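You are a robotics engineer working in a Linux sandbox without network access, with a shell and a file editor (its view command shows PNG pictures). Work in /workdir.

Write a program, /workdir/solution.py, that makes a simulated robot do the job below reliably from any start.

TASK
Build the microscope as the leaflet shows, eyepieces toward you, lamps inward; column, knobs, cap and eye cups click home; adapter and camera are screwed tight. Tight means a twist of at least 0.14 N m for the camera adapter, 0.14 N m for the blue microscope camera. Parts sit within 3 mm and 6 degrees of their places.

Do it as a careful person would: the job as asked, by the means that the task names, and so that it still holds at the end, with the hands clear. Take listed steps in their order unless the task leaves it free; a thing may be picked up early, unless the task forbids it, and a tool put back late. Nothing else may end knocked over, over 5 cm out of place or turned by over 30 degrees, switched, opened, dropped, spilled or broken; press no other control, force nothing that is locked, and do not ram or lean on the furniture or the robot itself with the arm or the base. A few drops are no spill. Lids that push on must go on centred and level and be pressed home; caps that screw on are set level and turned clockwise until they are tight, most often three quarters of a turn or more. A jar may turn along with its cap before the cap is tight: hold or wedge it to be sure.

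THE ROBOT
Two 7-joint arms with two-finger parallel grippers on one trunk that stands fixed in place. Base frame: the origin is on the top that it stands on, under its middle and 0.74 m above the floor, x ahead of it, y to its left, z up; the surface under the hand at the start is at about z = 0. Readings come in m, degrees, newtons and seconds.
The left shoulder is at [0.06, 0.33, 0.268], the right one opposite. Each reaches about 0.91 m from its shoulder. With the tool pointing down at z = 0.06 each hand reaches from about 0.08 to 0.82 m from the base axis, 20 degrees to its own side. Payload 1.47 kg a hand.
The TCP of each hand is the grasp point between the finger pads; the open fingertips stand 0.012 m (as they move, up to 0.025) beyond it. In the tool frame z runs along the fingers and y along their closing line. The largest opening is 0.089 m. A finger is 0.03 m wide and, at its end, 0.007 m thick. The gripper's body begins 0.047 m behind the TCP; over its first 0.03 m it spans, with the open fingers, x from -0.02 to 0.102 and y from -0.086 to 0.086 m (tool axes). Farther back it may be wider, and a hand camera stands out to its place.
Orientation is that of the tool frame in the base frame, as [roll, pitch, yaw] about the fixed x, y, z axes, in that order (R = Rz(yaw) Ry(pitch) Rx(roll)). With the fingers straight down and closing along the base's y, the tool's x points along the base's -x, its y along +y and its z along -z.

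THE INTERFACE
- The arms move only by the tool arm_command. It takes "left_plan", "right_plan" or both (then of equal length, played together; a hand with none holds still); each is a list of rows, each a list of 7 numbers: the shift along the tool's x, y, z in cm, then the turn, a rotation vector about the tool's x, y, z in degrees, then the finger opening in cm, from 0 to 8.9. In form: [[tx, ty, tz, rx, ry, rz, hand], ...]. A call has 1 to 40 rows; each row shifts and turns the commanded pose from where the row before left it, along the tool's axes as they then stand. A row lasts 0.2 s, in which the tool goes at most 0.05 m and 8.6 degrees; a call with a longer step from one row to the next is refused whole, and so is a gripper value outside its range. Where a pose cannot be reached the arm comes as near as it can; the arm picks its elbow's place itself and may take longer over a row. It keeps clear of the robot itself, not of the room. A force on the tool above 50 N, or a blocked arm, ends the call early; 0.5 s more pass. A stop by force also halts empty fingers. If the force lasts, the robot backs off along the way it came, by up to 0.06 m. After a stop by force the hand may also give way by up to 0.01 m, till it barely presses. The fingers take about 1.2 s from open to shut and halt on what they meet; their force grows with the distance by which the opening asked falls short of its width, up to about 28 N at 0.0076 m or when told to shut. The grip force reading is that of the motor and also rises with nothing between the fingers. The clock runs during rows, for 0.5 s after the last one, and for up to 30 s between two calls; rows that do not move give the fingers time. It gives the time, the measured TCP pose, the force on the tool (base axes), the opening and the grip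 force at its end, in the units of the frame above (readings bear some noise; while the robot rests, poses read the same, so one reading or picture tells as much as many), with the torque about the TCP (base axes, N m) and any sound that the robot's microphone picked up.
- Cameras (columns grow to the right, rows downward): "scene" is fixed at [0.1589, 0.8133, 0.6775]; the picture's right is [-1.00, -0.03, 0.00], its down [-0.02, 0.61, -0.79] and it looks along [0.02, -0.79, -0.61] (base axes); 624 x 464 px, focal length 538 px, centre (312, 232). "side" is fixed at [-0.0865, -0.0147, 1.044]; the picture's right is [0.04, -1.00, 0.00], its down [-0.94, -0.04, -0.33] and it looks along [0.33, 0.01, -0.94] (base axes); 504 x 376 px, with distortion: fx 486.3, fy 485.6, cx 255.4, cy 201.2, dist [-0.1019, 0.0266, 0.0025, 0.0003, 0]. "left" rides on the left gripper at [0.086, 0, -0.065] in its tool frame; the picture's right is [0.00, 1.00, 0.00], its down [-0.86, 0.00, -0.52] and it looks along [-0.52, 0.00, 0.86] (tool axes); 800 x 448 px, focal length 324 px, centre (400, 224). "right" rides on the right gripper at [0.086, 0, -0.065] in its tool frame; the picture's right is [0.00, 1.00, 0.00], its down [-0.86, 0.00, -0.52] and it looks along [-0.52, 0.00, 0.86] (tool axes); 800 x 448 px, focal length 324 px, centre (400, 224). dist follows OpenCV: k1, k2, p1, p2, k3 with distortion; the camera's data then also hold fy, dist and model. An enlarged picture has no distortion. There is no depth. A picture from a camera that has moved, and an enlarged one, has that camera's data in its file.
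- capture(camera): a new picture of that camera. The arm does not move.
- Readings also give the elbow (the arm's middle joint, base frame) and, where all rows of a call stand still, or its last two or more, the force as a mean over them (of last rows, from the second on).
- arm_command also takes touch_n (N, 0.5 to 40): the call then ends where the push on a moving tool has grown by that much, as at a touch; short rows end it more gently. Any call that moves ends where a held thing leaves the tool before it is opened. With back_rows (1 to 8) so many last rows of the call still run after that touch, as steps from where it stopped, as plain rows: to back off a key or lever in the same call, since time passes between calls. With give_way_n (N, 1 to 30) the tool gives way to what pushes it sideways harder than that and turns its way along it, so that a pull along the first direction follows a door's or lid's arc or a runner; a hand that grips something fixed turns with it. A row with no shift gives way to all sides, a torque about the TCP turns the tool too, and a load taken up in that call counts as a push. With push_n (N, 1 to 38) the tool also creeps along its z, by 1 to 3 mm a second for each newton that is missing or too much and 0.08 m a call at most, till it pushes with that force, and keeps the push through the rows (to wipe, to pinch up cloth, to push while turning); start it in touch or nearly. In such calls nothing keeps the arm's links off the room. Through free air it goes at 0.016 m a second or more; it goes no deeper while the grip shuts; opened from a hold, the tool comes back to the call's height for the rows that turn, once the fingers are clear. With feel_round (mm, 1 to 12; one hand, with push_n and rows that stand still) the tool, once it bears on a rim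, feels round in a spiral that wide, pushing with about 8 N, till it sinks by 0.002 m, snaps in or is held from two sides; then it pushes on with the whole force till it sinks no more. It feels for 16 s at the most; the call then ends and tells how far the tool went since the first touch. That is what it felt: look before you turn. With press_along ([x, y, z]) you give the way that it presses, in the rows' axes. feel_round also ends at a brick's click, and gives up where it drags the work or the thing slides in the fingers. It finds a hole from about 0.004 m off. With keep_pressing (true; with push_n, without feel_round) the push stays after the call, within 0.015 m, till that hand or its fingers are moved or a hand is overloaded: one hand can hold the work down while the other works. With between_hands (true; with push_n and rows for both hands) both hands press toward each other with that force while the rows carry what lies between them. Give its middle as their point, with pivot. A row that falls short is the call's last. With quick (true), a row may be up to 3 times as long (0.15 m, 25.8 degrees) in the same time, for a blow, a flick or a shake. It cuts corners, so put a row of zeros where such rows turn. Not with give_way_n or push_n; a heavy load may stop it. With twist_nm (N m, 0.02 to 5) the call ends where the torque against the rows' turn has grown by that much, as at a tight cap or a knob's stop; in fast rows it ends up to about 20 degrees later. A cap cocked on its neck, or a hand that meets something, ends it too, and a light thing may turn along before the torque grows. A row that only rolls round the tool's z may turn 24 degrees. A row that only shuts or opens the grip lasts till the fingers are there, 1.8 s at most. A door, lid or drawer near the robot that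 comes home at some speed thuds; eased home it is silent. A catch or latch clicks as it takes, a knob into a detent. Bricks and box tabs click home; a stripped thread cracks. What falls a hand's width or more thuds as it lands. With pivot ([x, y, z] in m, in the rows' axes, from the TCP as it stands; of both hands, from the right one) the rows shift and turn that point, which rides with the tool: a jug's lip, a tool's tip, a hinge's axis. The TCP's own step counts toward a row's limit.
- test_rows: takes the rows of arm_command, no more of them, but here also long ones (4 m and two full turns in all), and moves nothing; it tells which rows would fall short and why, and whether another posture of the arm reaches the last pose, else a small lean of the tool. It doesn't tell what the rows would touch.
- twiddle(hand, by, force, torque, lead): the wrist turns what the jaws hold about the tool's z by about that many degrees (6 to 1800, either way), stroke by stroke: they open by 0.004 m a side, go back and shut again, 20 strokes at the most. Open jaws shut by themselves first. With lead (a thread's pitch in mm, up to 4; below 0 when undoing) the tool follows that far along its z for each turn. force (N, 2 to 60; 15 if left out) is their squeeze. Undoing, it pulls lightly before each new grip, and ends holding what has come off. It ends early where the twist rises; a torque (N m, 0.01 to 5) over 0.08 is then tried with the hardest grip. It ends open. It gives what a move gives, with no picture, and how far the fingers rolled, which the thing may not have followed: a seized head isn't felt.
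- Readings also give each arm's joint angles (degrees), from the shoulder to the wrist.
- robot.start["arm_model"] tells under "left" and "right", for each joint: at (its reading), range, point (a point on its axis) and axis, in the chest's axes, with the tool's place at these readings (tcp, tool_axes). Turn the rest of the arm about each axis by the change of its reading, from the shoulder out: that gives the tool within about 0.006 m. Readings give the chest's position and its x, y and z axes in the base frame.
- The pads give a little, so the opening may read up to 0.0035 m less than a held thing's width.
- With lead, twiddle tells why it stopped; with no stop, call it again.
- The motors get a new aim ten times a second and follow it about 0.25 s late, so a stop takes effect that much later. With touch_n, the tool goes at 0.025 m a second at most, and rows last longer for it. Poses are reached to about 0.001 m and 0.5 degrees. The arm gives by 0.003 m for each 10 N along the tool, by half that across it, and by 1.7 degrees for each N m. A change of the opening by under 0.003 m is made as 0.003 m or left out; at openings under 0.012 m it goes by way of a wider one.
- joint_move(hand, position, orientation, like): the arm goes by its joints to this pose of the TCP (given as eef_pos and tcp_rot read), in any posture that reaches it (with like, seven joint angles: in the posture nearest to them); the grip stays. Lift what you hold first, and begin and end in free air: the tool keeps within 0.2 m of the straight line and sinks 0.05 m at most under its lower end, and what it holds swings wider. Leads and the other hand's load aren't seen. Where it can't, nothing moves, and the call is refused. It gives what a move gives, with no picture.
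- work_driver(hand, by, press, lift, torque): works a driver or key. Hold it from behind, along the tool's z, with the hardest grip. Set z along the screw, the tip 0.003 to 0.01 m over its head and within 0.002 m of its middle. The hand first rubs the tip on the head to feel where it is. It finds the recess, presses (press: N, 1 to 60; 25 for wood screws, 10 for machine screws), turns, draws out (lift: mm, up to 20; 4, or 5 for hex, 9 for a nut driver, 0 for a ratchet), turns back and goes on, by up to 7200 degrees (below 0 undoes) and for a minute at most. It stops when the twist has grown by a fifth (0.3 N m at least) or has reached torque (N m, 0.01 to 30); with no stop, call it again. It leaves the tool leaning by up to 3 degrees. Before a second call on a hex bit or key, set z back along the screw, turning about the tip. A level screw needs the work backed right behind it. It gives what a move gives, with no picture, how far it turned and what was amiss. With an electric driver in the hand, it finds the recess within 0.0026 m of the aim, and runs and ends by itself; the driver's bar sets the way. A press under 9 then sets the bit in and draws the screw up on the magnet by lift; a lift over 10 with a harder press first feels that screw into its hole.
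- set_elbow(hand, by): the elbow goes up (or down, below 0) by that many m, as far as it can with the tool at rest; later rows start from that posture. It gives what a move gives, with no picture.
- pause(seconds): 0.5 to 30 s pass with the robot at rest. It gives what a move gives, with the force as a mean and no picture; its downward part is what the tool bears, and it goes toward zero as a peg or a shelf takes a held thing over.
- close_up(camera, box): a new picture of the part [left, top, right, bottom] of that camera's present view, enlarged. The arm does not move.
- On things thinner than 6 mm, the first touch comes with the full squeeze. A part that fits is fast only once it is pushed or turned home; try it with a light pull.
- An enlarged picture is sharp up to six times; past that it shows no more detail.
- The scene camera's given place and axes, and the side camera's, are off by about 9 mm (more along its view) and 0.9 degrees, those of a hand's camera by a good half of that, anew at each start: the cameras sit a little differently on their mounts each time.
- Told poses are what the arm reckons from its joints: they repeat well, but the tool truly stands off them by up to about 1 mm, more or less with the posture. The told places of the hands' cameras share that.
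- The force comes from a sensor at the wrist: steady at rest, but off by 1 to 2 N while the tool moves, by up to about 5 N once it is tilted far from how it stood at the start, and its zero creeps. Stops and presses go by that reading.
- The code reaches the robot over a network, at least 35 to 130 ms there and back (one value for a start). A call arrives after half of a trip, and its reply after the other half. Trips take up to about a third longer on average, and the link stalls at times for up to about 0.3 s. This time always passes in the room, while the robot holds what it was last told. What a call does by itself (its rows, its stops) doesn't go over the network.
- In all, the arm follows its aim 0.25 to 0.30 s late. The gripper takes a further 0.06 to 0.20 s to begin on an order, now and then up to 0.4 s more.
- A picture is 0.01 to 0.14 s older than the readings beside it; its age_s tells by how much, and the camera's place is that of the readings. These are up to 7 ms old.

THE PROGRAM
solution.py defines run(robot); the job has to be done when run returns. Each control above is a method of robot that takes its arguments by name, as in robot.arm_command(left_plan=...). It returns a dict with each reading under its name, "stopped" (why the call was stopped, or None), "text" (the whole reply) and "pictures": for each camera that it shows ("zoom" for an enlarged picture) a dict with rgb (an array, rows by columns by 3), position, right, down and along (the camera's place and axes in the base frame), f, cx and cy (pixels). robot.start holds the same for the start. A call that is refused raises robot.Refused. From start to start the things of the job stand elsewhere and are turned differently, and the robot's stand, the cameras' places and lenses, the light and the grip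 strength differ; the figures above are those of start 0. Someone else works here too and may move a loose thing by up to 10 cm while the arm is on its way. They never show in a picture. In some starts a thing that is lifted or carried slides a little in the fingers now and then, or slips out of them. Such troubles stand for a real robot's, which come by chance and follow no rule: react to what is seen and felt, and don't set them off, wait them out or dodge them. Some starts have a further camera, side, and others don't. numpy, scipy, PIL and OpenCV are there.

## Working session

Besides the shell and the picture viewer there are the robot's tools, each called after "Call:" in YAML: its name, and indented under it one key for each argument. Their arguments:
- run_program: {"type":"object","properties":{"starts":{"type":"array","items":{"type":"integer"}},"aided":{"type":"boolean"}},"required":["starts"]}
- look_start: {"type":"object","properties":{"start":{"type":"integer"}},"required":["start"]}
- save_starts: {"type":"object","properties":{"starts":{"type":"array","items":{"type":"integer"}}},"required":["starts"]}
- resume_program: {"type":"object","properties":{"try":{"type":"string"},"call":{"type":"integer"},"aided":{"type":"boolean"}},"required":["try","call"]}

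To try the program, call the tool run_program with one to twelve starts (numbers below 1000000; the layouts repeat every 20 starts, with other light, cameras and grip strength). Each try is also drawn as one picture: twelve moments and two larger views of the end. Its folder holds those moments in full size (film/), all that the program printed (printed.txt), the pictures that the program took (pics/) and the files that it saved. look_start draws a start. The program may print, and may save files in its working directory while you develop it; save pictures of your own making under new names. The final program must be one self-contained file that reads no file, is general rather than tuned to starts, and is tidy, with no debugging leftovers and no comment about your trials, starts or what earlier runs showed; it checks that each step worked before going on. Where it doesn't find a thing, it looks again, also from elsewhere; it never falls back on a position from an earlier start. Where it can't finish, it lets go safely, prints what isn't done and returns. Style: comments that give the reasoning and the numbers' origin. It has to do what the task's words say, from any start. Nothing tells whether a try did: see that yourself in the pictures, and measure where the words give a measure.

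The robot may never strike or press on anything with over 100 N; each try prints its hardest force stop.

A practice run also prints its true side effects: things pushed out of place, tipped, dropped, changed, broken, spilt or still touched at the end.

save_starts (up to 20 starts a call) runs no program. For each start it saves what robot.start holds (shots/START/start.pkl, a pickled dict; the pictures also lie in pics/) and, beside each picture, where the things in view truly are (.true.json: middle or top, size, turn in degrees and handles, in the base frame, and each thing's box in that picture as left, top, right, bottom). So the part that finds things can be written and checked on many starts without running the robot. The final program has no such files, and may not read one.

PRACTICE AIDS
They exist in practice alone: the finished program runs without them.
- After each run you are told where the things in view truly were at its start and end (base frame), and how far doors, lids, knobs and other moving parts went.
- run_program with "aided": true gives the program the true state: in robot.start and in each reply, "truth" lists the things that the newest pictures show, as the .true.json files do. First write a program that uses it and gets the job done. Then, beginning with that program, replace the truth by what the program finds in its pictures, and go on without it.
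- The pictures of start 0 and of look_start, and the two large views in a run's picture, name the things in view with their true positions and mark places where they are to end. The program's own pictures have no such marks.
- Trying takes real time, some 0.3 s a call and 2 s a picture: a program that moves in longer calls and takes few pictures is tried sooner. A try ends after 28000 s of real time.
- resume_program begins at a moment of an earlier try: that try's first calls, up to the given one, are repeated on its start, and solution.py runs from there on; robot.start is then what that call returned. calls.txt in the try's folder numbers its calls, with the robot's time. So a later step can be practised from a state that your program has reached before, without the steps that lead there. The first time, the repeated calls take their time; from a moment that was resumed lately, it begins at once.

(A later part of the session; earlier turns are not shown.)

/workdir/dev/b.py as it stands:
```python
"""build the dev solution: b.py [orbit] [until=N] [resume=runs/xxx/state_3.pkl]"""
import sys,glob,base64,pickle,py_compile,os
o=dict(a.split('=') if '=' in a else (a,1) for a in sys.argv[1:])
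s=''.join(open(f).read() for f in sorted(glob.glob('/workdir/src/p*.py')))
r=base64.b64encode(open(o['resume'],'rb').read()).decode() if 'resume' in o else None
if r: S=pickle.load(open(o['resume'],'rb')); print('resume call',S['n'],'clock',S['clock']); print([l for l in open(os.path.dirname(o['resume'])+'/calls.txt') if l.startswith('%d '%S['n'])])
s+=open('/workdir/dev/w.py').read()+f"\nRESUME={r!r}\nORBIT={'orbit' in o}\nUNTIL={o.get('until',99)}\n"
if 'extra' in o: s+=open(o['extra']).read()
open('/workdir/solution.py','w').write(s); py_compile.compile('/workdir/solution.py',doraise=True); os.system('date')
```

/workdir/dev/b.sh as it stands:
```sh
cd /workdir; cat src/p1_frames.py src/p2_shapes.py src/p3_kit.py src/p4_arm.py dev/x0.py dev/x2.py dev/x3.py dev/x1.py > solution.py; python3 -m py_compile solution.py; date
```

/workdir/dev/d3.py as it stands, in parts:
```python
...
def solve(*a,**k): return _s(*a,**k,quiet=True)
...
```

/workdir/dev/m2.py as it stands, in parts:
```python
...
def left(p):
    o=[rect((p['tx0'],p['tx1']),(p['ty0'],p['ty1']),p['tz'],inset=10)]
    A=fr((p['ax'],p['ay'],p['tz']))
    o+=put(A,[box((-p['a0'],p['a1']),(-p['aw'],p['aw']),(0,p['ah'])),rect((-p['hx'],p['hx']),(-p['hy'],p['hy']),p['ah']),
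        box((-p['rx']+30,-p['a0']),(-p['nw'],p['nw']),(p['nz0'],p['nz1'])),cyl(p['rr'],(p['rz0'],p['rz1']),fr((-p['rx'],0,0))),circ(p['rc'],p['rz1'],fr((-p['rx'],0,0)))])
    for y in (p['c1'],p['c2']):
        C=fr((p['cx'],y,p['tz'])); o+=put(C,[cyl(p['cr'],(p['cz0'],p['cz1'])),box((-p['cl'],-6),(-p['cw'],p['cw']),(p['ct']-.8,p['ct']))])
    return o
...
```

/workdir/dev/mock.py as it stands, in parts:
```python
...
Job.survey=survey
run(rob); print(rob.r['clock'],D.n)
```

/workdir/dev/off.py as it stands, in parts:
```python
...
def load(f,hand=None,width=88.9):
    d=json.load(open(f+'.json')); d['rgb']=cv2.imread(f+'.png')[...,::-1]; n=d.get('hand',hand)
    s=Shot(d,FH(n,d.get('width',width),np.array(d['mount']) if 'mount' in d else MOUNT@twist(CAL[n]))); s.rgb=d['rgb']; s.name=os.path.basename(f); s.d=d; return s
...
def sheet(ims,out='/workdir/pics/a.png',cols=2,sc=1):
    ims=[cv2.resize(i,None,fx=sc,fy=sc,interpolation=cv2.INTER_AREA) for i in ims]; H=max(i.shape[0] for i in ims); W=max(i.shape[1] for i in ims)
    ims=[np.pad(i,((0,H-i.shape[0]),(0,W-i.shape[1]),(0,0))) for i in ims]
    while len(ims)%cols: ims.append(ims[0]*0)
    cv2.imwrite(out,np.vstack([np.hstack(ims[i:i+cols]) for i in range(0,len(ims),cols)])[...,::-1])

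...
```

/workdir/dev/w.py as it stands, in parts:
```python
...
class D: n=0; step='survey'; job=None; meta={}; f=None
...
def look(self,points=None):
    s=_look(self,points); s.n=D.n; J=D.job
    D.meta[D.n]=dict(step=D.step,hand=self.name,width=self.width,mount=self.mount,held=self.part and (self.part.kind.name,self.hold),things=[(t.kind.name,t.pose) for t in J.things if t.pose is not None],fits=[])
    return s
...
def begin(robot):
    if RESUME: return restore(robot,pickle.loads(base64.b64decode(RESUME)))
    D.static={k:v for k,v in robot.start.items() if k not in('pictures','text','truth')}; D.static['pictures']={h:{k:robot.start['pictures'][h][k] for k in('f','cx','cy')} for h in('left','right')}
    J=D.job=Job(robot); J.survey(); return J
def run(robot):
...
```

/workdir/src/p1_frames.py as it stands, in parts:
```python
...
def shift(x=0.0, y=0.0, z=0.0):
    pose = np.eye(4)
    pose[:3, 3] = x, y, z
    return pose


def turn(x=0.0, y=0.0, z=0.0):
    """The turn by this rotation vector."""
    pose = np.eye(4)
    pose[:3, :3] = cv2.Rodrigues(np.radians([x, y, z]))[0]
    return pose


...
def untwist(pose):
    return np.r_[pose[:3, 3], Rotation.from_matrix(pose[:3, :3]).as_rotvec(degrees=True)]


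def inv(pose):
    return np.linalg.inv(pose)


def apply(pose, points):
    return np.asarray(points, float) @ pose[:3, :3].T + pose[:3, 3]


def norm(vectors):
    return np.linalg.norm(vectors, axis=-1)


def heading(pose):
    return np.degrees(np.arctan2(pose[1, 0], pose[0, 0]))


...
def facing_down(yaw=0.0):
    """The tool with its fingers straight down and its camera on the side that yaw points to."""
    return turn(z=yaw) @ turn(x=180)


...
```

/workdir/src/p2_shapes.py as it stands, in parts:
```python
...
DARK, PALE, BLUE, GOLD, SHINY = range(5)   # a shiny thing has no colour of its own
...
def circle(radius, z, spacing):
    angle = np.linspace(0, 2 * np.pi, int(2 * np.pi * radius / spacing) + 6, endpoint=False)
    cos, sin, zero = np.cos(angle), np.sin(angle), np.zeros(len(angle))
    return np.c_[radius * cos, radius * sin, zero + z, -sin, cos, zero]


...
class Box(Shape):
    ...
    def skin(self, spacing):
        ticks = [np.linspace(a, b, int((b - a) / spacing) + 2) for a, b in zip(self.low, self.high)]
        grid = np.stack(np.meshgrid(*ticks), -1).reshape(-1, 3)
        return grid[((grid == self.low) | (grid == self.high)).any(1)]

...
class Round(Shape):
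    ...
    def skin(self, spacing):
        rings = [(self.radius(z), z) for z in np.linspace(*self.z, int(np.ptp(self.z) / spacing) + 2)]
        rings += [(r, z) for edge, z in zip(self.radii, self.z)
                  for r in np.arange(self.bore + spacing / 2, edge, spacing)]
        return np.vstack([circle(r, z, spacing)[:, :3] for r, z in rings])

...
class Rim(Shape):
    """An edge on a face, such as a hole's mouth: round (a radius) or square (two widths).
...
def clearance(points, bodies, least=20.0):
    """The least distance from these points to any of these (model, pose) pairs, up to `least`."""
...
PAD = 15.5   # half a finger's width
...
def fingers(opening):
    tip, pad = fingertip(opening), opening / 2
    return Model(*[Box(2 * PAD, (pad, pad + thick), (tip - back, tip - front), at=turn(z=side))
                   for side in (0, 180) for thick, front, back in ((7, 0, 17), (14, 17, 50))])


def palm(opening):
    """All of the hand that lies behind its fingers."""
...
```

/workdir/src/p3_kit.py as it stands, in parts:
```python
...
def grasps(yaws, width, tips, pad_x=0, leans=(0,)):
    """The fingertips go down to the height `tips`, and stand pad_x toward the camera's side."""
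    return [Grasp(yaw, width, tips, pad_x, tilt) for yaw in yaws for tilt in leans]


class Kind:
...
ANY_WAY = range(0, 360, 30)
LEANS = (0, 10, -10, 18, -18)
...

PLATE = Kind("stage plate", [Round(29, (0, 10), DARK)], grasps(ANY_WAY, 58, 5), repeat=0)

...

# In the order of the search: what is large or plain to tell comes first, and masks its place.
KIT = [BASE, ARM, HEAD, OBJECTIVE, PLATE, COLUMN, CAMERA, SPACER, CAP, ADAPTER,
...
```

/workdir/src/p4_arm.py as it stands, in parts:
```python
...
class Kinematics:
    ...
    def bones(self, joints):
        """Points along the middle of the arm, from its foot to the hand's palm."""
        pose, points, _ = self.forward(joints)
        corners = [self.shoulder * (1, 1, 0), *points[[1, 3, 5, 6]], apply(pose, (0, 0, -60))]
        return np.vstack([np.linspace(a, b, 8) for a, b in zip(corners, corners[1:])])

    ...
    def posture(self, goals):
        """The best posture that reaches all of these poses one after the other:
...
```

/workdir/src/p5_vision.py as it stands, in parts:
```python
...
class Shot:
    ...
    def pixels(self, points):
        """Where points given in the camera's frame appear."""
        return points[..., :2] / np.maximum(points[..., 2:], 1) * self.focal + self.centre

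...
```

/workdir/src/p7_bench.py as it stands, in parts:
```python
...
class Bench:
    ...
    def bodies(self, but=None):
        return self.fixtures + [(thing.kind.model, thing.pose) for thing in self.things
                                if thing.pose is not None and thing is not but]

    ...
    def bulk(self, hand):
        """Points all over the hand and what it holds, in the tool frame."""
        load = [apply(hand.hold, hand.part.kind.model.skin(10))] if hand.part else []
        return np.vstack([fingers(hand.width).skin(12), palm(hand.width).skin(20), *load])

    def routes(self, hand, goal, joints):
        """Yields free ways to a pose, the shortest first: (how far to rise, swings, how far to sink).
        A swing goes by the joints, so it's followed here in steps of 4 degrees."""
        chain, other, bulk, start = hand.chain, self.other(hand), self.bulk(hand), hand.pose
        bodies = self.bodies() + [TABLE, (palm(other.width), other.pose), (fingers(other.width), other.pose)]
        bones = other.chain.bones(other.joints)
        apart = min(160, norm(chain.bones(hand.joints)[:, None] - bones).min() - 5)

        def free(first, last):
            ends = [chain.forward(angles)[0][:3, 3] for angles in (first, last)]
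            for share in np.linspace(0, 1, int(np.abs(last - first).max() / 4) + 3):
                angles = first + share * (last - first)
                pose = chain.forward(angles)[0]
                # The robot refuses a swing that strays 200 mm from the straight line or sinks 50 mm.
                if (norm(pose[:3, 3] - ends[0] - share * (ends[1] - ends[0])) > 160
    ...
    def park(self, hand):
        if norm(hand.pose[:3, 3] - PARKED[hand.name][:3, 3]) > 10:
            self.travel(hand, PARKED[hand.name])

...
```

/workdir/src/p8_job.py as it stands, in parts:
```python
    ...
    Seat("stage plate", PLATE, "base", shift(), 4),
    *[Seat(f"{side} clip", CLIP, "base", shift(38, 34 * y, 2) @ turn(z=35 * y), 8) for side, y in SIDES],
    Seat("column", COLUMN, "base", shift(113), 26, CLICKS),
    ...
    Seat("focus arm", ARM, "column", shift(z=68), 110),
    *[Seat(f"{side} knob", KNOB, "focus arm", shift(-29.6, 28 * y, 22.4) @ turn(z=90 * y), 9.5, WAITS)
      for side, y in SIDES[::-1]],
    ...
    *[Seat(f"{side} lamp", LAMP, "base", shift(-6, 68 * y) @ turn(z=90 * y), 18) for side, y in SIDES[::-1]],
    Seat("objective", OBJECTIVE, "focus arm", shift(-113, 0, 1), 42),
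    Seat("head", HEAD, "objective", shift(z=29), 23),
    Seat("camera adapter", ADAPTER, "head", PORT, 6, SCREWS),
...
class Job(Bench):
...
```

View /workdir/pics/a.png

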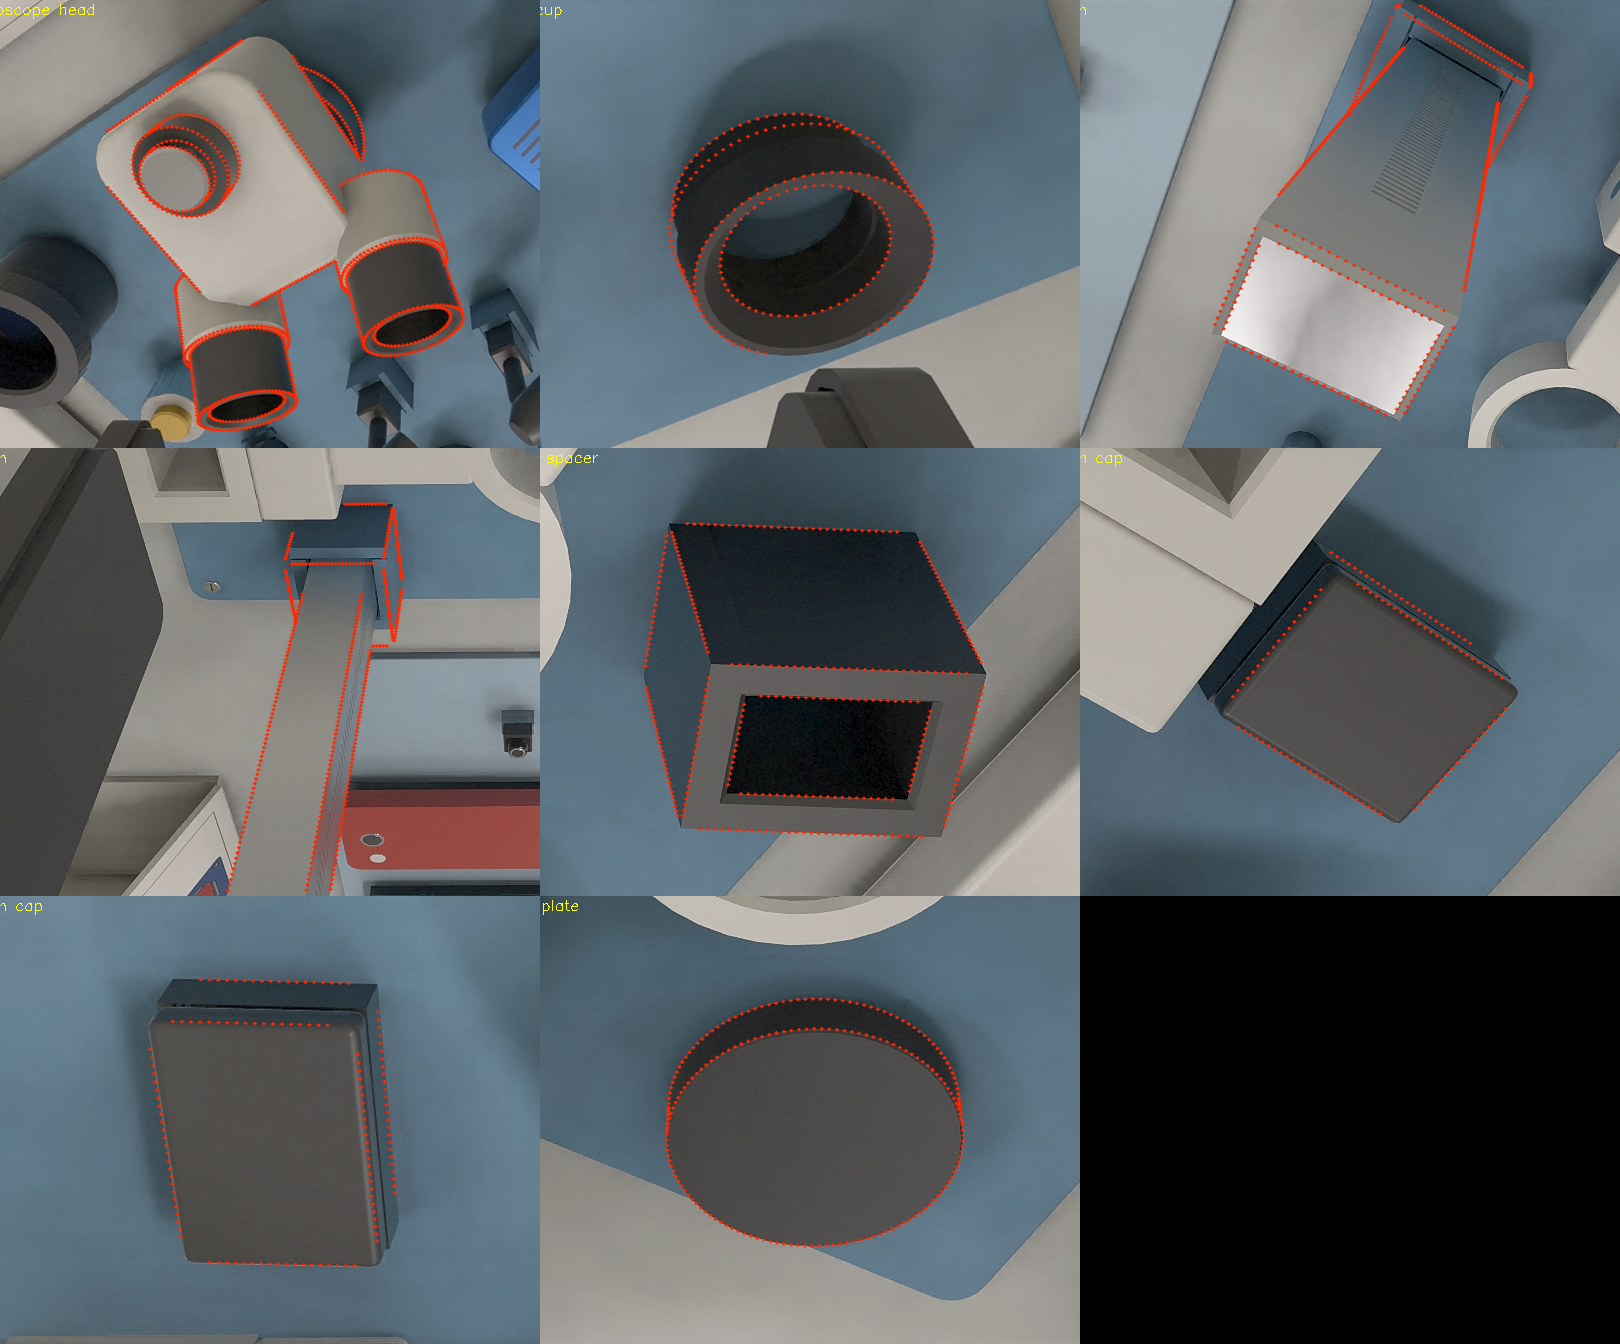

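View /workdir/pics/b.png

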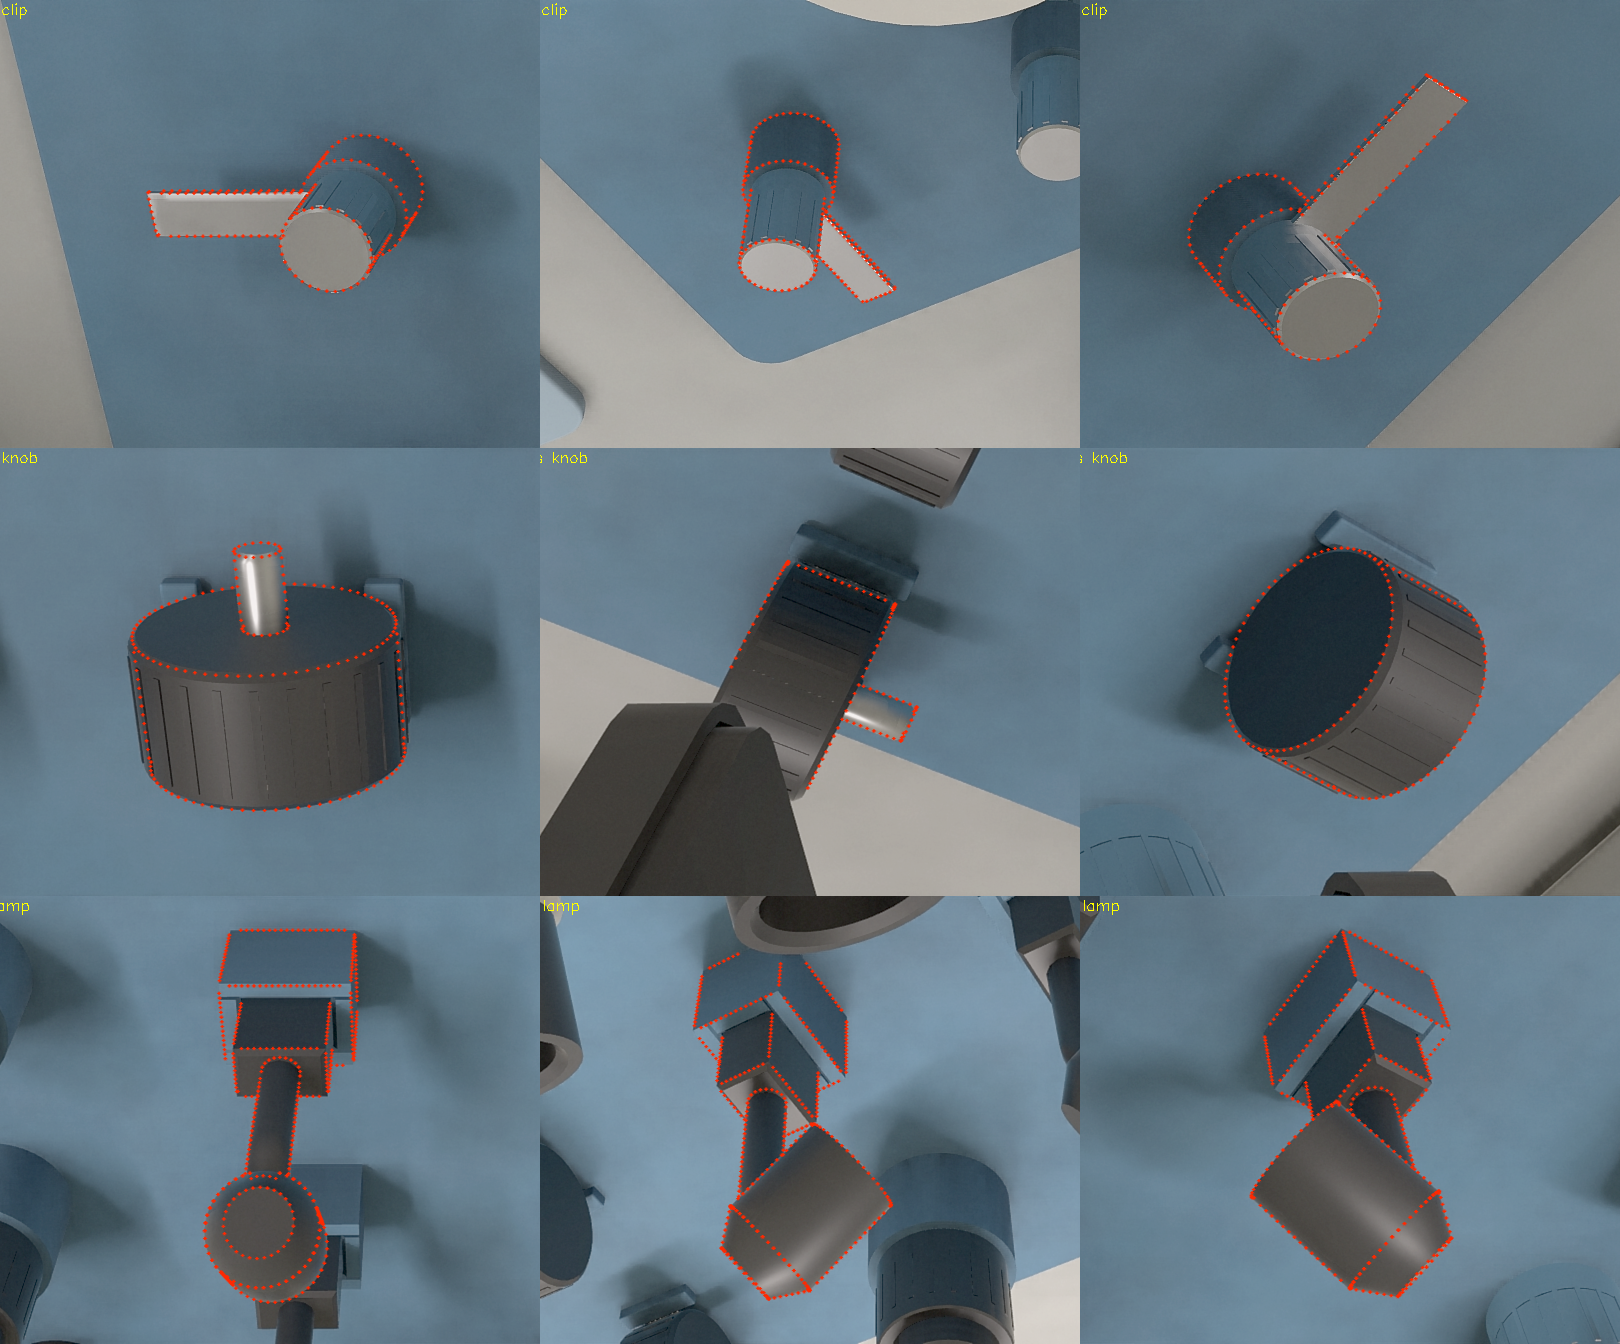

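```bash
cd /workdir; python3 - <<'E'
s=open('src/p3_kit.py').read()
a=s.index('PLATE = Kind'); b=s.index('# In the order of the search')
s=s[:a]+'''PLATE = Kind("stage plate", [Round(29, (0, 9.3), DARK)], grasps(ANY_WAY, 58, 5), repeat=0)

CLIP = Kind("stage clip", [
    Round(3, (0, 9), SHINY), Round(6.5, (9, 24.8), SHINY), Box((-30, -5), 7, (9.6, 10.6), SHINY)],
    grasps(ANY_WAY, 13, 12.5, leans=LEANS), stand=2, holder=[Round(8, (-2, 9))], sunk=9)

COLUMN = Kind("column", [Box(20, 30, (0, 176.4), SHINY), Rim((17.3, 27), 178)], grasps((0, 180), 30, 138),
              repeat=180, holder=[Box(34, 44, (0, 26))], sunk=26)

SPACER = Kind("height spacer", [Box(34, 44, (0, 42), DARK), Rim((20.3, 30.3), 42, 1.2)],
              grasps((0, 180), 44, 20, 15, [-26, -32]) + grasps((90, 270), 34, 20, 20, [-26, -32]), repeat=180)

ARM = Kind("focus arm", [
    Box(38, 54, (0, 44), PALE), Rim((20.3, 30.3), 44, 1.2), Box((-41, -19), 54, (0, 44), PALE, edges=False),
    Box((-83, -41), 30, (22, 42), PALE, edges=False),
    Round(32, (22, 42), PALE, bore=24, at=shift(-113)), Rim(24.1, 42, 1.5, shift(-113)),
    *[Rim(3.4, 0, at=shift(-30, y, 22) @ turn(x=90)) for y in (27, -27)]],
    grasps([180], 54, 22, 35))

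CAP = Kind("column cap", [Box(27.7, 37.6, (0, 13.7), DARK, corner=1.5)],
           grasps((0, 180), 38, 2.5) + grasps((90, 270), 28, 2.5), repeat=180)

# A knob's origin is the middle of its inner face, and its pin points along -x.
KNOB = Kind("focus knob", [Round(16.7, (0, 17.8), DARK, at=turn(y=90)), Round(2.9, (-10, 0), SHINY, at=turn(y=90))],
            grasps([0], 34, -6, PAD + 1.5), stand=17, holder=[Box((-3, 21), 34, (-17, -11))], sunk=10, way=(1, 0, 0))

# A lamp shines along -x.
LAMP_HEAD = shift(1.8, 0, 77.2) @ turn(y=55)
LAMP = Kind("spot lamp", [
    Box(12, 18, (0, 35.2), DARK), Round(3.8, (35.2, 68), DARK),
    Round(10, (-26, -6), DARK, at=LAMP_HEAD), Round((10, 6), (-6, 0), DARK, at=LAMP_HEAD)],
    grasps([0], 20, 52, -6), holder=[Box(20.5, 26.6, (0, 20))], sunk=20)

OBJECTIVE = Kind("objective lens", [Round(23.6, (0, 40), DARK), Round(29, (40, 52), DARK), Rim(20.2, 52, 1.5)],
                 grasps(ANY_WAY, 58, 42.5), repeat=0)

TUBES = [shift(-50.1, y, 91.7) @ turn(y=-35) for y in (31, -31)]   # their mouths
PORT = shift(21.8, 0, 84.2)
HEAD = Kind("microscope head", [
    Round(20, (0, 22), DARK), Box((-25.8, 40), 55.6, (23.8, 73), PALE, corner=9),
    Round(12.7, (-11.2, 0), DARK, at=PORT), Round(9, (0, 5), SHINY, at=PORT),
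    *[shape for at in TUBES for shape in (Round(15.4, (-22, 0), DARK, at=at), Rim(11.8, 0, 1.5, at),
                                          Round(17, (-48, -22), PALE, at=at))]],
    grasps([0], 56, 40, 17), stand=2, holder=[Round(30, (-2, 22))], sunk=22)

ADAPTER = Kind("camera adapter", [Round(15, (0, 25.8), SHINY), Round(9, (25.8, 31.1), GOLD)],
               grasps(ANY_WAY, 30, 6), repeat=0)

CAMERA = Kind("microscope camera", [Round(15.7, (0, 8.5), SHINY), Box(41.6, 41.6, (8.5, 41.7), BLUE, corner=6)],
              grasps((0, 90, 180, 270), 42, 16), repeat=90)

EYEPIECE = Kind("eyepiece", [
    Round(11.6, (0, 21), SHINY), Round(15, (21, 41.8), DARK), Round(12, (41.8, 48), DARK), Rim(11, 49), Rim(9, 49)],
    grasps(ANY_WAY, 30, 24), repeat=0, stand=1, holder=[Round(17, (-1, 21))], sunk=22)

CUP = Kind("eye cup", [Round(16, (0, 6), DARK, bore=12.5), Round(18, (6, 18), DARK, bore=13), Rim(12.9, 18, 3.4)],
           grasps(ANY_WAY, 36, 3), repeat=0)

'''+s[b:]
open('src/p3_kit.py','w').write(s)
s=open('src/p8_job.py').read()
s=s.replace('shift(38, 34 * y, 2) @ turn(z=35 * y), 8)','shift(38, 34 * y, 1) @ turn(z=35 * y), 9)')
s=s.replace('shift(-29.6, 28 * y, 22.4) @ turn(z=90 * y), 9.5','shift(-30, 27.5 * y, 22) @ turn(z=90 * y), 9.5')
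s=s.replace('shift(-113, 0, 1), 42)','shift(-113, 0, 2), 40)').replace('shift(z=29), 23)','shift(z=30), 22)')
open('src/p8_job.py','w').write(s)
E
python3 dev/b.py; time python3 dev/mock.py 0; grep -v "^[0-9]* *[lr] [0-9s]" /tmp/mock/log.txt | grep -v " out " | cut -c1-200
```

```text
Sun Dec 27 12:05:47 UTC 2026
FAILED stage plate Failure('no free way for the right hand')
71.40000000000002 25
23 ===== 0 stage plate real 4
23 CHOSE right lean 0 w 58 yaw 30 turn 330 0.7s
25 Traceback (most recent call last):
  File "<string>", line 1464, in run
  File "<string>", line 1367, in do
  File "<string>", line 1206, in take
  File "<string>", line 993, in travel
Failure: no free way for the right hand

real	0m6.236s
user	0m6.421s
sys	0m0.069s
```

```bash
cd /workdir; cat > dev/k8.py <<'E'
import sys; sys.argv=['',sys.argv[1]]
src=open('/workdir/dev/mock.py').read().replace("run(rob); print","J=begin(rob); 0 and print")
exec(src)
P=J.things[4].pose
for h in J.hands:
    for g in PLATE.grasps:
        T=P@g.tool; r=h.chain.posture([shift(z=100)@T,T])
        print(h.name,round(heading(T)),r and (round(r[0],1),r[1][1].round(), round(norm(h.chain.bones(r[1][1])[:,None]-h.chain.neighbour).min())), round(clearance(apply(T,np.vstack([fingers(72).skin(5),palm(72).skin(10)])),J.bodies(J.things[4])),1))
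E
python3 dev/k8.py 0
```

```text
left 0 None 9.5
left 30 None 10.0
left 60 None -1.2
left 90 None 0.4
left 120 None -4.7
left 150 None -28.0
left 180 None -22.7
left -150 None 10.0
left -120 None -1.2
left -90 None 0.4
left -60 None 16.2
left -30 None 9.1
right 0 (np.float64(6.7), array([ 61.,  44.,  20.,  90., -18.,  49.,  88.]), 152) 9.5
right 30 (np.float64(6.7), array([ 61.,  44.,  20.,  90., -18.,  49.,  58.]), 152) 10.0
right 60 (np.float64(6.7), array([ 61.,  44.,  20.,  90., -18.,  49.,  28.]), 152) -1.2
right 90 (np.float64(6.7), array([ 61.,  44.,  20.,  90., -18.,  49.,  -2.]), 152) 0.4
right 120 (np.float64(6.7), array([ 61.,  44.,  20.,  90., -18.,  49., -32.]), 152) -4.7
right 150 (np.float64(6.7), array([ 61.,  44.,  20.,  90., -18.,  49., -62.]), 152) -28.0
right 180 (np.float64(6.7), array([ 61.,  44.,  20.,  90., -18.,  49., -92.]), 152) -22.7
right -150 (np.float64(6.7), array([  61.,   44.,   20.,   90.,  -18.,   49., -122.]), 152) 10.0
right -120 (np.float64(6.8), array([  61.,   44.,   20.,   90.,  -18.,   49., -152.]), 152) -1.2
right -90 (np.float64(18.7), array([ 77.,  42.,   0.,  91.,  -0.,  47., 167.]), 152) 0.4
right -60 (np.float64(6.7), array([ 61.,  44.,  20.,  90., -18.,  49., 148.]), 152) 16.2
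right -30 (np.float64(6.7), array([ 61.,  44.,  20.,  90., -18.,  49., 118.]), 152) 9.1
```

```bash
cd /workdir; grep -n -i "plate" dev/x*.py | cut -c1-260; grep -n -i "clip" dev/x*.py | cut -c1-260; python3 - <<'E'
import pickle,numpy as np
s=pickle.load(open('shots/0/start.pkl','rb')); m=s['arm_model']['left']; print(m['range']); print(np.round(m['point'],3)); print(m['tcp'])
E
```

```text
dev/x2.py:46:    steps=[('plate',T(PLATE,199,269),M,4,0),('clip1',T(CLIP,215,335),M@shift(38,-34,2)@turn(z=-35),8,0),('clip2',T(CLIP,215,390),M@shift(38,34,2)@turn(z=35),8,0),
dev/x0.py:19:        u=np.clip(u,[hw,hh],[800-hw,448-hh]); pic=h.link.call('close_up',camera=h.name,box=[int(round(v)) for v in(u[0]-hw,u[1]-hh,u[0]+hw,u[1]+hh)])['pictures']['zoom']
dev/x2.py:46:    steps=[('plate',T(PLATE,199,269),M,4,0),('clip1',T(CLIP,215,335),M@shift(38,-34,2)@turn(z=-35),8,0),('clip2',T(CLIP,215,390),M@shift(38,34,2)@turn(z=35),8,0),
[[-175.0, 175.0], [-116.0, 118.0], [-175.0, 175.0], [-3.0, 181.0], [-175.0, 175.0], [-95.0, 178.0], [-175.0, 175.0]]
[[0.06  0.33  0.   ]
 [0.06  0.33  0.   ]
 [0.033 0.347 0.291]
 [0.072 0.312 0.297]
 [0.333 0.079 0.315]
 [0.333 0.079 0.315]
 [0.39  0.028 0.218]]
[0.3905, 0.0285, 0.068]
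```

```bash
cd /workdir; cat dev/x2.py | cut -c1-330 | head -60; cat >> dev/k8.py <<'E'
h=J.hands[0]; ch=h.chain
T=P@PLATE.grasps[0].tool
for z in (100,0):
  for roll in (0,-20,20,-40,40):
    for seed in ([-25-roll,-10,roll,130,0,55,0.],[-25-roll,10,roll,150,0,20,0.]):
        q=ch.solve(shift(z=z)@T,np.array(seed)); print(z,roll,None if q is None else q.round())
E
python3 dev/k8.py 0 | tail -20
```

```text
class Thing:
    def __init__(s,kind,pose): s.kind,s.pose,s.placed=kind,pose,False; s.home=pose
def bodies(things,but=None):
    o=[(t.kind.model,t.pose) for t in things if t is not but]+[(t.kind.holder,t.home) for t in things if t.kind.holder]
    return o+FIXED
FIXED=[(Model(Box((0,100),1400,(0,300),at=turn(y=30))),shift(460))]+[(Model(Round(75,(0,330))),shift(60,y)) for y in(330,-330)]+[(Model(Round(60,(0,700))),shift(-10))]
def plan(hands,things,thing,seat,depth,pre=14,verbose=True):
    k=thing.kind; B=bodies(things,thing)
    sk={}
    for w in {g.width for g in k.grasps}:
        fo=np.vstack([fingers(w+pre).skin(5),fingers(w).skin(5)]); po=palm(w+pre).skin(10); sk[w]=np.vstack([fo,po]),po
    def room(T,own,w):
        pts,po=sk[w]
        return min(min(clearance(apply(shift(z=z)@T,pts),B) for z in(0,40)),clearance(apply(T,po),[(k.model,own)]),apply(T,po)[:,2].min()-TRAY)
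    def cost(c): return max(0,(10-c)/3)**2+(50 if c<0 else 0)
    opts=[]; cache={}
    def key(T): return tuple(np.round(T[:3].ravel(),1)+0.0)
    def rc(T,own,w):
        kk=key(T)
        if kk not in cache: cache[kk]=room(T,own,w)
        return cache[kk]
    for g in k.grasps:
        G=thing.pose@g.tool; tilt=g.lean
        for a in k.turns():
            Q=seat@turn(z=a); S=Q@g.tool; c1,c2=rc(G,thing.pose,g.width),rc(S,Q,g.width)
            opts.append((cost(c1)+cost(c2)+(tilt/10)**2+(wrap(heading(G)-heading(S))/180)**2*.3,g,G,Q,S,c1,c2,tilt))
    opts.sort(key=lambda o:o[0]); best=None; ik={}
    def pst(h,T,d):
        kk=(h.name,key(T))
        if kk not in ik: ik[kk]=h.chain.posture([shift(*d)@T,T])
        return ik[kk]
    for c,g,G,Q,S,c1,c2,tilt in opts:
        if best and c>=best[0]: break
        for h in hands:
            a=pst(h,G,(0,0,100)); b=a and pst(h,S,Q[:3,:3]@k.way*(depth+30))
            if b:
                tot=c+a[0]+b[0]+(0.3 if h.chain.side*G[1,3]<0 else 0)
                if not best or tot<best[0]: best=(tot,h,g,Q,c1,c2,tilt,a,b,G,S)
    if verbose: print(k.name,'->',best[1].name,'cost %.2f clear %.1f %.1f lean %d yaw %.0f %.0f'%(best[0],best[4],best[5],best[6],heading(best[9]),heading(best[10])),best[7][1][1].round(0),best[8][1][1].round(0))
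    return best[1],best[2],best[3]
def start0():
    T=lambda k,x,y,yaw=0: Thing(k,shift(x,y,4+k.stand)@turn(z=yaw))
    base=Thing(BASE,shift(260,90,24)); M=base.pose
    A=M@shift(113,0,68); Hd=A@shift(-113,0,38+10-21)
    E=[Hd@t@shift(z=-21) for t in TUBES]
    steps=[('plate',T(PLATE,199,269),M,4,0),('clip1',T(CLIP,215,335),M@shift(38,-34,2)@turn(z=-35),8,0),('clip2',T(CLIP,215,390),M@shift(38,34,2)@turn(z=35),8,0),
     ('column',T(COLUMN,370,402),M@shift(113,0,0),26,1),('spacer',T(SPACER,272,239,-1),M@shift(113,0,26),152,0),('arm',T(ARM,403.7,314),A,110,0),
     ('knobA',T(KNOB,190,-78,90),A@shift(-29.6,27,22.3)@turn(z=90),10.5,1),('knobB',T(KNOB,256,-61.5,-90),A@shift(-29.6,-27,22.3)@turn(z=-90),10.5,1),
     ('cap',T(CAP,348,223,7),M@shift(113,0,170),8,1),('lamp1',T(LAMP,272,-148,90),M@shift(-6,68,0)@turn(z=90),18,0),('lamp2',T(LAMP,272,-214,90),M@shift(-6,-68,0)@turn(z=-90),18,0),
     ('obj',T(OBJECTIVE,381,-56),A@shift(-113,0,38-42),42,0),('head',T(HEAD,391,-178),Hd,21,0),
     ('adapter',T(ADAPTER,315,-82),Hd@PORT,6,0),('camera',T(CAMERA,338,-263),Hd@PORT@shift(z=26),6,0),
     ('eye1',T(EYEPIECE,198,-148),E[0],21,0),('eye2',T(EYEPIECE,198,-214),E[1],21,0),('cup1',T(CUP,209,-272.5),E[0]@shift(z=42),7,1),('cup2',T(CUP,265.5,-287.3),E[1]@shift(z=42),7,1)]
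    return base,steps
100 0 None
100 0 None
100 -20 None
100 -20 None
100 20 None
100 20 None
100 -40 [ 60. -91. -40. 179. -40.  92.  59.]
100 -40 [ 60. -91. -40. 178. -40.  92.  59.]
100 40 [-13. -91.  40. 178.  40.  92. -12.]
100 40 [-13. -91.  40. 178.  40.  92. -12.]
0 0 None
0 0 None
0 -20 None
0 -20 None
0 20 None
0 20 None
0 -40 None
0 -40 None
0 40 None
0 40 None
```

```bash
cd /workdir; python3 - <<'E'
s=open('src/p7_bench.py').read()
s=s.replace("apart = min(160, norm(chain.bones(hand.joints)[:, None] - bones).min() - 5)","apart = min(160, *[norm(chain.bones(end)[:, None] - bones).min() - 10 for end in (hand.joints, joints)])")
open('src/p7_bench.py','w').write(s)
E
python3 dev/b.py; time python3 dev/mock.py 0; grep -v "^[0-9]* *[lr] [0-9s]" /tmp/mock/log.txt | grep -v " out " | cut -c1-200
```

```text
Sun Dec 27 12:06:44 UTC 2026
FAILED left eyepiece Failure('no free way for the left hand')
786.1000000000013 286
23 ===== 0 stage plate real 4
23 CHOSE right lean 0 w 58 yaw 30 turn 330 0.5s
38 ===== 1 right clip real 5
38 CHOSE right lean 18 w 13 yaw 150 turn 0 7.0s
52 ===== 2 left clip real 13
52 CHOSE right lean 18 w 13 yaw -60 turn 0 4.6s
65 ===== 3 column real 18
65 CHOSE left lean 0 w 30 yaw 0 turn 0 0.3s
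79 ===== 4 spacer real 19
79 CHOSE left lean 32 w 34 yaw -90 turn 0 0.4s
94 ===== 5 focus arm real 21
94 CHOSE left lean 0 w 54 yaw 180 turn 0 0.2s
109 ===== 6 left knob real 22
109 CHOSE left lean 0 w 34 yaw -90 turn 0 0.2s
124 ===== 7 right knob real 24
124 CHOSE left lean 0 w 34 yaw 90 turn 0 0.2s
169 ===== 8 column cap real 26
169 CHOSE left lean 0 w 28 yaw 97 turn 0 0.2s
185 ===== 9 left lamp real 27
185 CHOSE left lean 0 w 20 yaw 90 turn 0 0.3s
199 ===== 10 right lamp real 28
199 CHOSE left lean 0 w 20 yaw 90 turn 0 0.1s
213 ===== 11 objective real 29
213 CHOSE left lean 0 w 58 yaw 30 turn 0 1.4s
227 ===== 12 head real 32
227 CHOSE left lean 0 w 56 yaw 0 turn 0 0.2s
240 ===== 13 camera adapter real 33
240 CHOSE left lean 0 w 30 yaw 90 turn 0 1.8s
260 ===== 14 camera real 35
260 CHOSE left lean 0 w 42 yaw 0 turn 0 0.6s
279 ===== 15 left eyepiece real 37
279 CHOSE left lean 0 w 30 yaw 180 turn 0 2.4s
286 Traceback (most recent call last):
  File "<string>", line 1464, in run
  File "<string>", line 1368, in do
  File "<string>", line 1260, in put
  File "<string>", line 993, in travel
Failure: no free way for the left hand

real	0m44.469s
user	0m44.312s
sys	0m0.104s
```

```bash
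cd /workdir; cat > dev/k9.py <<'E'
import sys; sys.argv=['',sys.argv[1]]
src=open('/workdir/dev/mock.py').read().replace("run(rob); print","0 and print")
exec(src)
_t=Bench.travel
def travel(J,h,goal,*on):
    try: return _t(J,h,goal,*on)
    except Failure:
        q=h.chain.posture([goal,*on]); print(untwist(goal),q)
        for name,T in(('start',h.pose),('goal',goal)):
          for z in range(0,200,40):
            print(name,z,[(round(clearance(apply(shift(z=z)@T,J.bulk(h)),[b],30)),b[1][:3,3].round()) for b in J.bodies() if clearance(apply(shift(z=z)@T,J.bulk(h)),[b],30)<30],h.chain.solve(shift(z=z)@T,q[1][0] if name=='goal' else h.joints))
        raise
Bench.travel=travel
run(rob)
E
python3 dev/k9.py 0 | tail -20
```

```text
[131.3 121.  327.9   0.  145.    0. ] (np.float64(0.2966847556367479), [array([147.5, -57.4, -20. , 143. , -43.4, 116.6, -51.3]), array([117.3, -60.3, -20. , 161.4, -50.1,  91.7, -66.1])])
start 0 [(7, array([ 198., -148.,    5.]))] [  73.9   17.2    0.   121.4    0.    41.4 -106.1]
start 40 [] [  73.9   13.     0.   119.7    0.    47.4 -106.1]
start 80 [] [  73.9    9.5    0.   117.1    0.    53.4 -106.1]
start 120 [] [  73.9    6.8    0.   113.6    0.    59.7 -106.1]
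start 160 [] [  73.9    4.9    0.   109.2    0.    65.9 -106.1]
goal 0 [(6, array([-10.,   0.,   0.]))] [147.5 -57.4 -20.  143.  -43.4 116.6 -51.3]
goal 40 [(6, array([-10.,   0.,   0.]))] [152.9 -56.2 -20.  135.4 -43.6 123.5 -51.2]
goal 80 [(6, array([-10.,   0.,   0.]))] [158.1 -54.3 -20.  127.4 -44.2 130.  -51.3]
goal 120 [(6, array([-10.,   0.,   0.]))] [163.1 -51.6 -20.  118.8 -45.4 136.2 -52. ]
goal 160 [(6, array([-10.,   0.,   0.]))] [167.6 -48.2 -20.  109.7 -47.3 142.  -53.5]
FAILED left eyepiece Failure('no free way for the left hand')
```

```bash
cd /workdir; cat > dev/t8.py <<'E'
exec(open('/workdir/dev/off.py').read())
ims=[]
for c in('scene','side'):
    d=json.load(open(f'start0/pics/000_{c}.json')); im=cv2.imread(f'shots/0/pics/'+[f for f in os.listdir('shots/0/pics') if f.endswith(c+'.png')][0])[...,::-1].copy(); im=cv2.resize(im,None,fx=1.5,fy=1.5,interpolation=cv2.INTER_CUBIC)
    R=np.c_[d['right'],d['down'],d['along']]; 
    for z in range(0,800,100):
        P=(circle(60,z,8)[:,:3]+(-10,0,0)-1000*np.array(d['position']))@R; u=(P[:,:2]/P[:,2:]*d['f']+(d['cx'],d['cy']))*1.5
        for x in u: cv2.circle(im,tuple(x.astype(int)),1,(255,0,0),-1)
    ims.append(im)
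sheet(ims)
E
python3 dev/t8.py
```

```text
(no output)
```

View /workdir/pics/a.png

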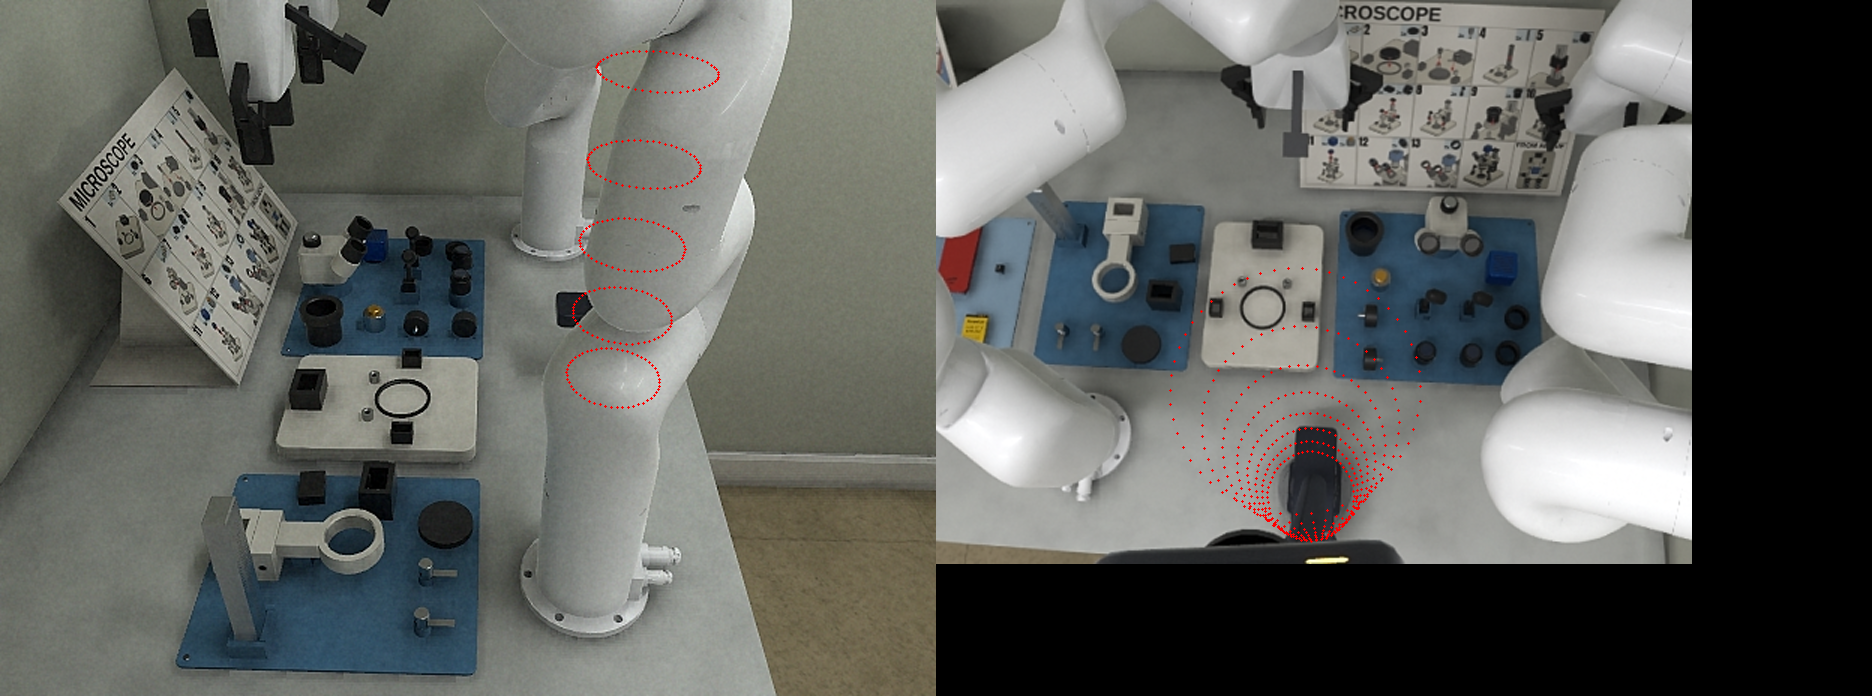

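```bash
cd /workdir; cat > dev/x4.py <<'E'
def run(robot):
    D.static={}; J=D.job=Job(robot); h=J.hands[0]
    J.park(J.hands[1])
    for x,y,z,yaw in((330,60,380,5),(200,260,380,50)):
        T=shift(x,y,z)@facing_down(yaw)@turn(y=-50)
        try: J.travel(h,T); h.look()
        except Failure as e: print(e)
E
python3 dev/b.py extra=dev/x4.py
```

```text
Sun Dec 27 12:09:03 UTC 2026
```

Call:
run_program:
  starts: [0]

```text
start 0: the program ran to its end; ended at 11 s after 5 calls; force stops 0; side effects: none; picture: runs/017_start0/film.png
truly, at the start (base frame, m): stage plate middle [0.199, 0.269, 0.009], turned -99.0 degrees; stage clip middle [0.203, 0.335, 0.019], turned -90.0 degrees; stage clip middle [0.203, 0.39, 0.019], turned -90.0 degrees; spot lamp middle [0.272, -0.158, 0.045], turned -90.0 degrees; spot lamp middle [0.272, -0.224, 0.045], turned -90.0 degrees; height spacer middle [0.272, 0.239, 0.025], turned -91.0 degrees; focus arm middle [0.34, 0.314, 0.026], turned -90.0 degrees; objective lens middle [0.381, -0.056, 0.03], turned -87.0 degrees; microscope head middle [0.379, -0.178, 0.056], turned -90.0 degrees; eyepiece middle [0.198, -0.148, 0.03], turned -90.0 degrees; eyepiece middle [0.198, -0.214, 0.03], turned -90.0 degrees; microscope column middle [0.37, 0.402, 0.093], turned -90.0 degrees; focus knob middle [0.19, -0.075, 0.021], turned 0.0 degrees; focus knob middle [0.256, -0.065, 0.021], turned 0.0 degrees; column cap middle [0.348, 0.223, 0.011], turned -83.0 degrees; rubber eye cup middle [0.209, -0.273, 0.013], turned -88.0 degrees
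truly, at the end (base frame, m): stage plate middle [0.199, 0.269, 0.009], turned -99.0 degrees; stage clip middle [0.203, 0.335, 0.019], turned -90.0 degrees; stage clip middle [0.203, 0.39, 0.019], turned -90.0 degrees; spot lamp middle [0.272, -0.158, 0.045], turned -90.0 degrees; spot lamp middle [0.272, -0.224, 0.045], turned -90.0 degrees; height spacer middle [0.272, 0.239, 0.025], turned -91.0 degrees; focus arm middle [0.34, 0.314, 0.026], turned -90.0 degrees; objective lens middle [0.381, -0.056, 0.03], turned -87.0 degrees; microscope head middle [0.379, -0.178, 0.056], turned -90.0 degrees; eyepiece middle [0.198, -0.148, 0.03], turned -90.0 degrees; eyepiece middle [0.198, -0.214, 0.03], turned -90.0 degrees; microscope column middle [0.37, 0.402, 0.093], turned -90.0 degrees; focus knob middle [0.19, -0.075, 0.021], turned 0.0 degrees; focus knob middle [0.256, -0.065, 0.021], turned 0.0 degrees; column cap middle [0.348, 0.223, 0.011], turned -83.0 degrees; rubber eye cup middle [0.209, -0.273, 0.013], turned -88.0 degrees
```

```bash
cd /workdir; cat runs/017_start0/printed.txt; cat > dev/t8.py <<'E'
exec(open('/workdir/dev/off.py').read())
ims=[]
for f in sorted(glob.glob('runs/017_start0/pics/*left.json'))[-2:]:
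    s=load(f[:-5],'left'); im=s.rgb.copy()
    for z in range(0,800,100):
        u=s.pixels(apply(inv(s.camera),circle(60,z,8)[:,:3]+(-10,0,0)))
        for x in u: cv2.circle(im,tuple(x.astype(int)),1,(255,0,0),-1)
    ims.append(im)
sheet(ims)
E
python3 dev/t8.py
```

```text
(no output)
```

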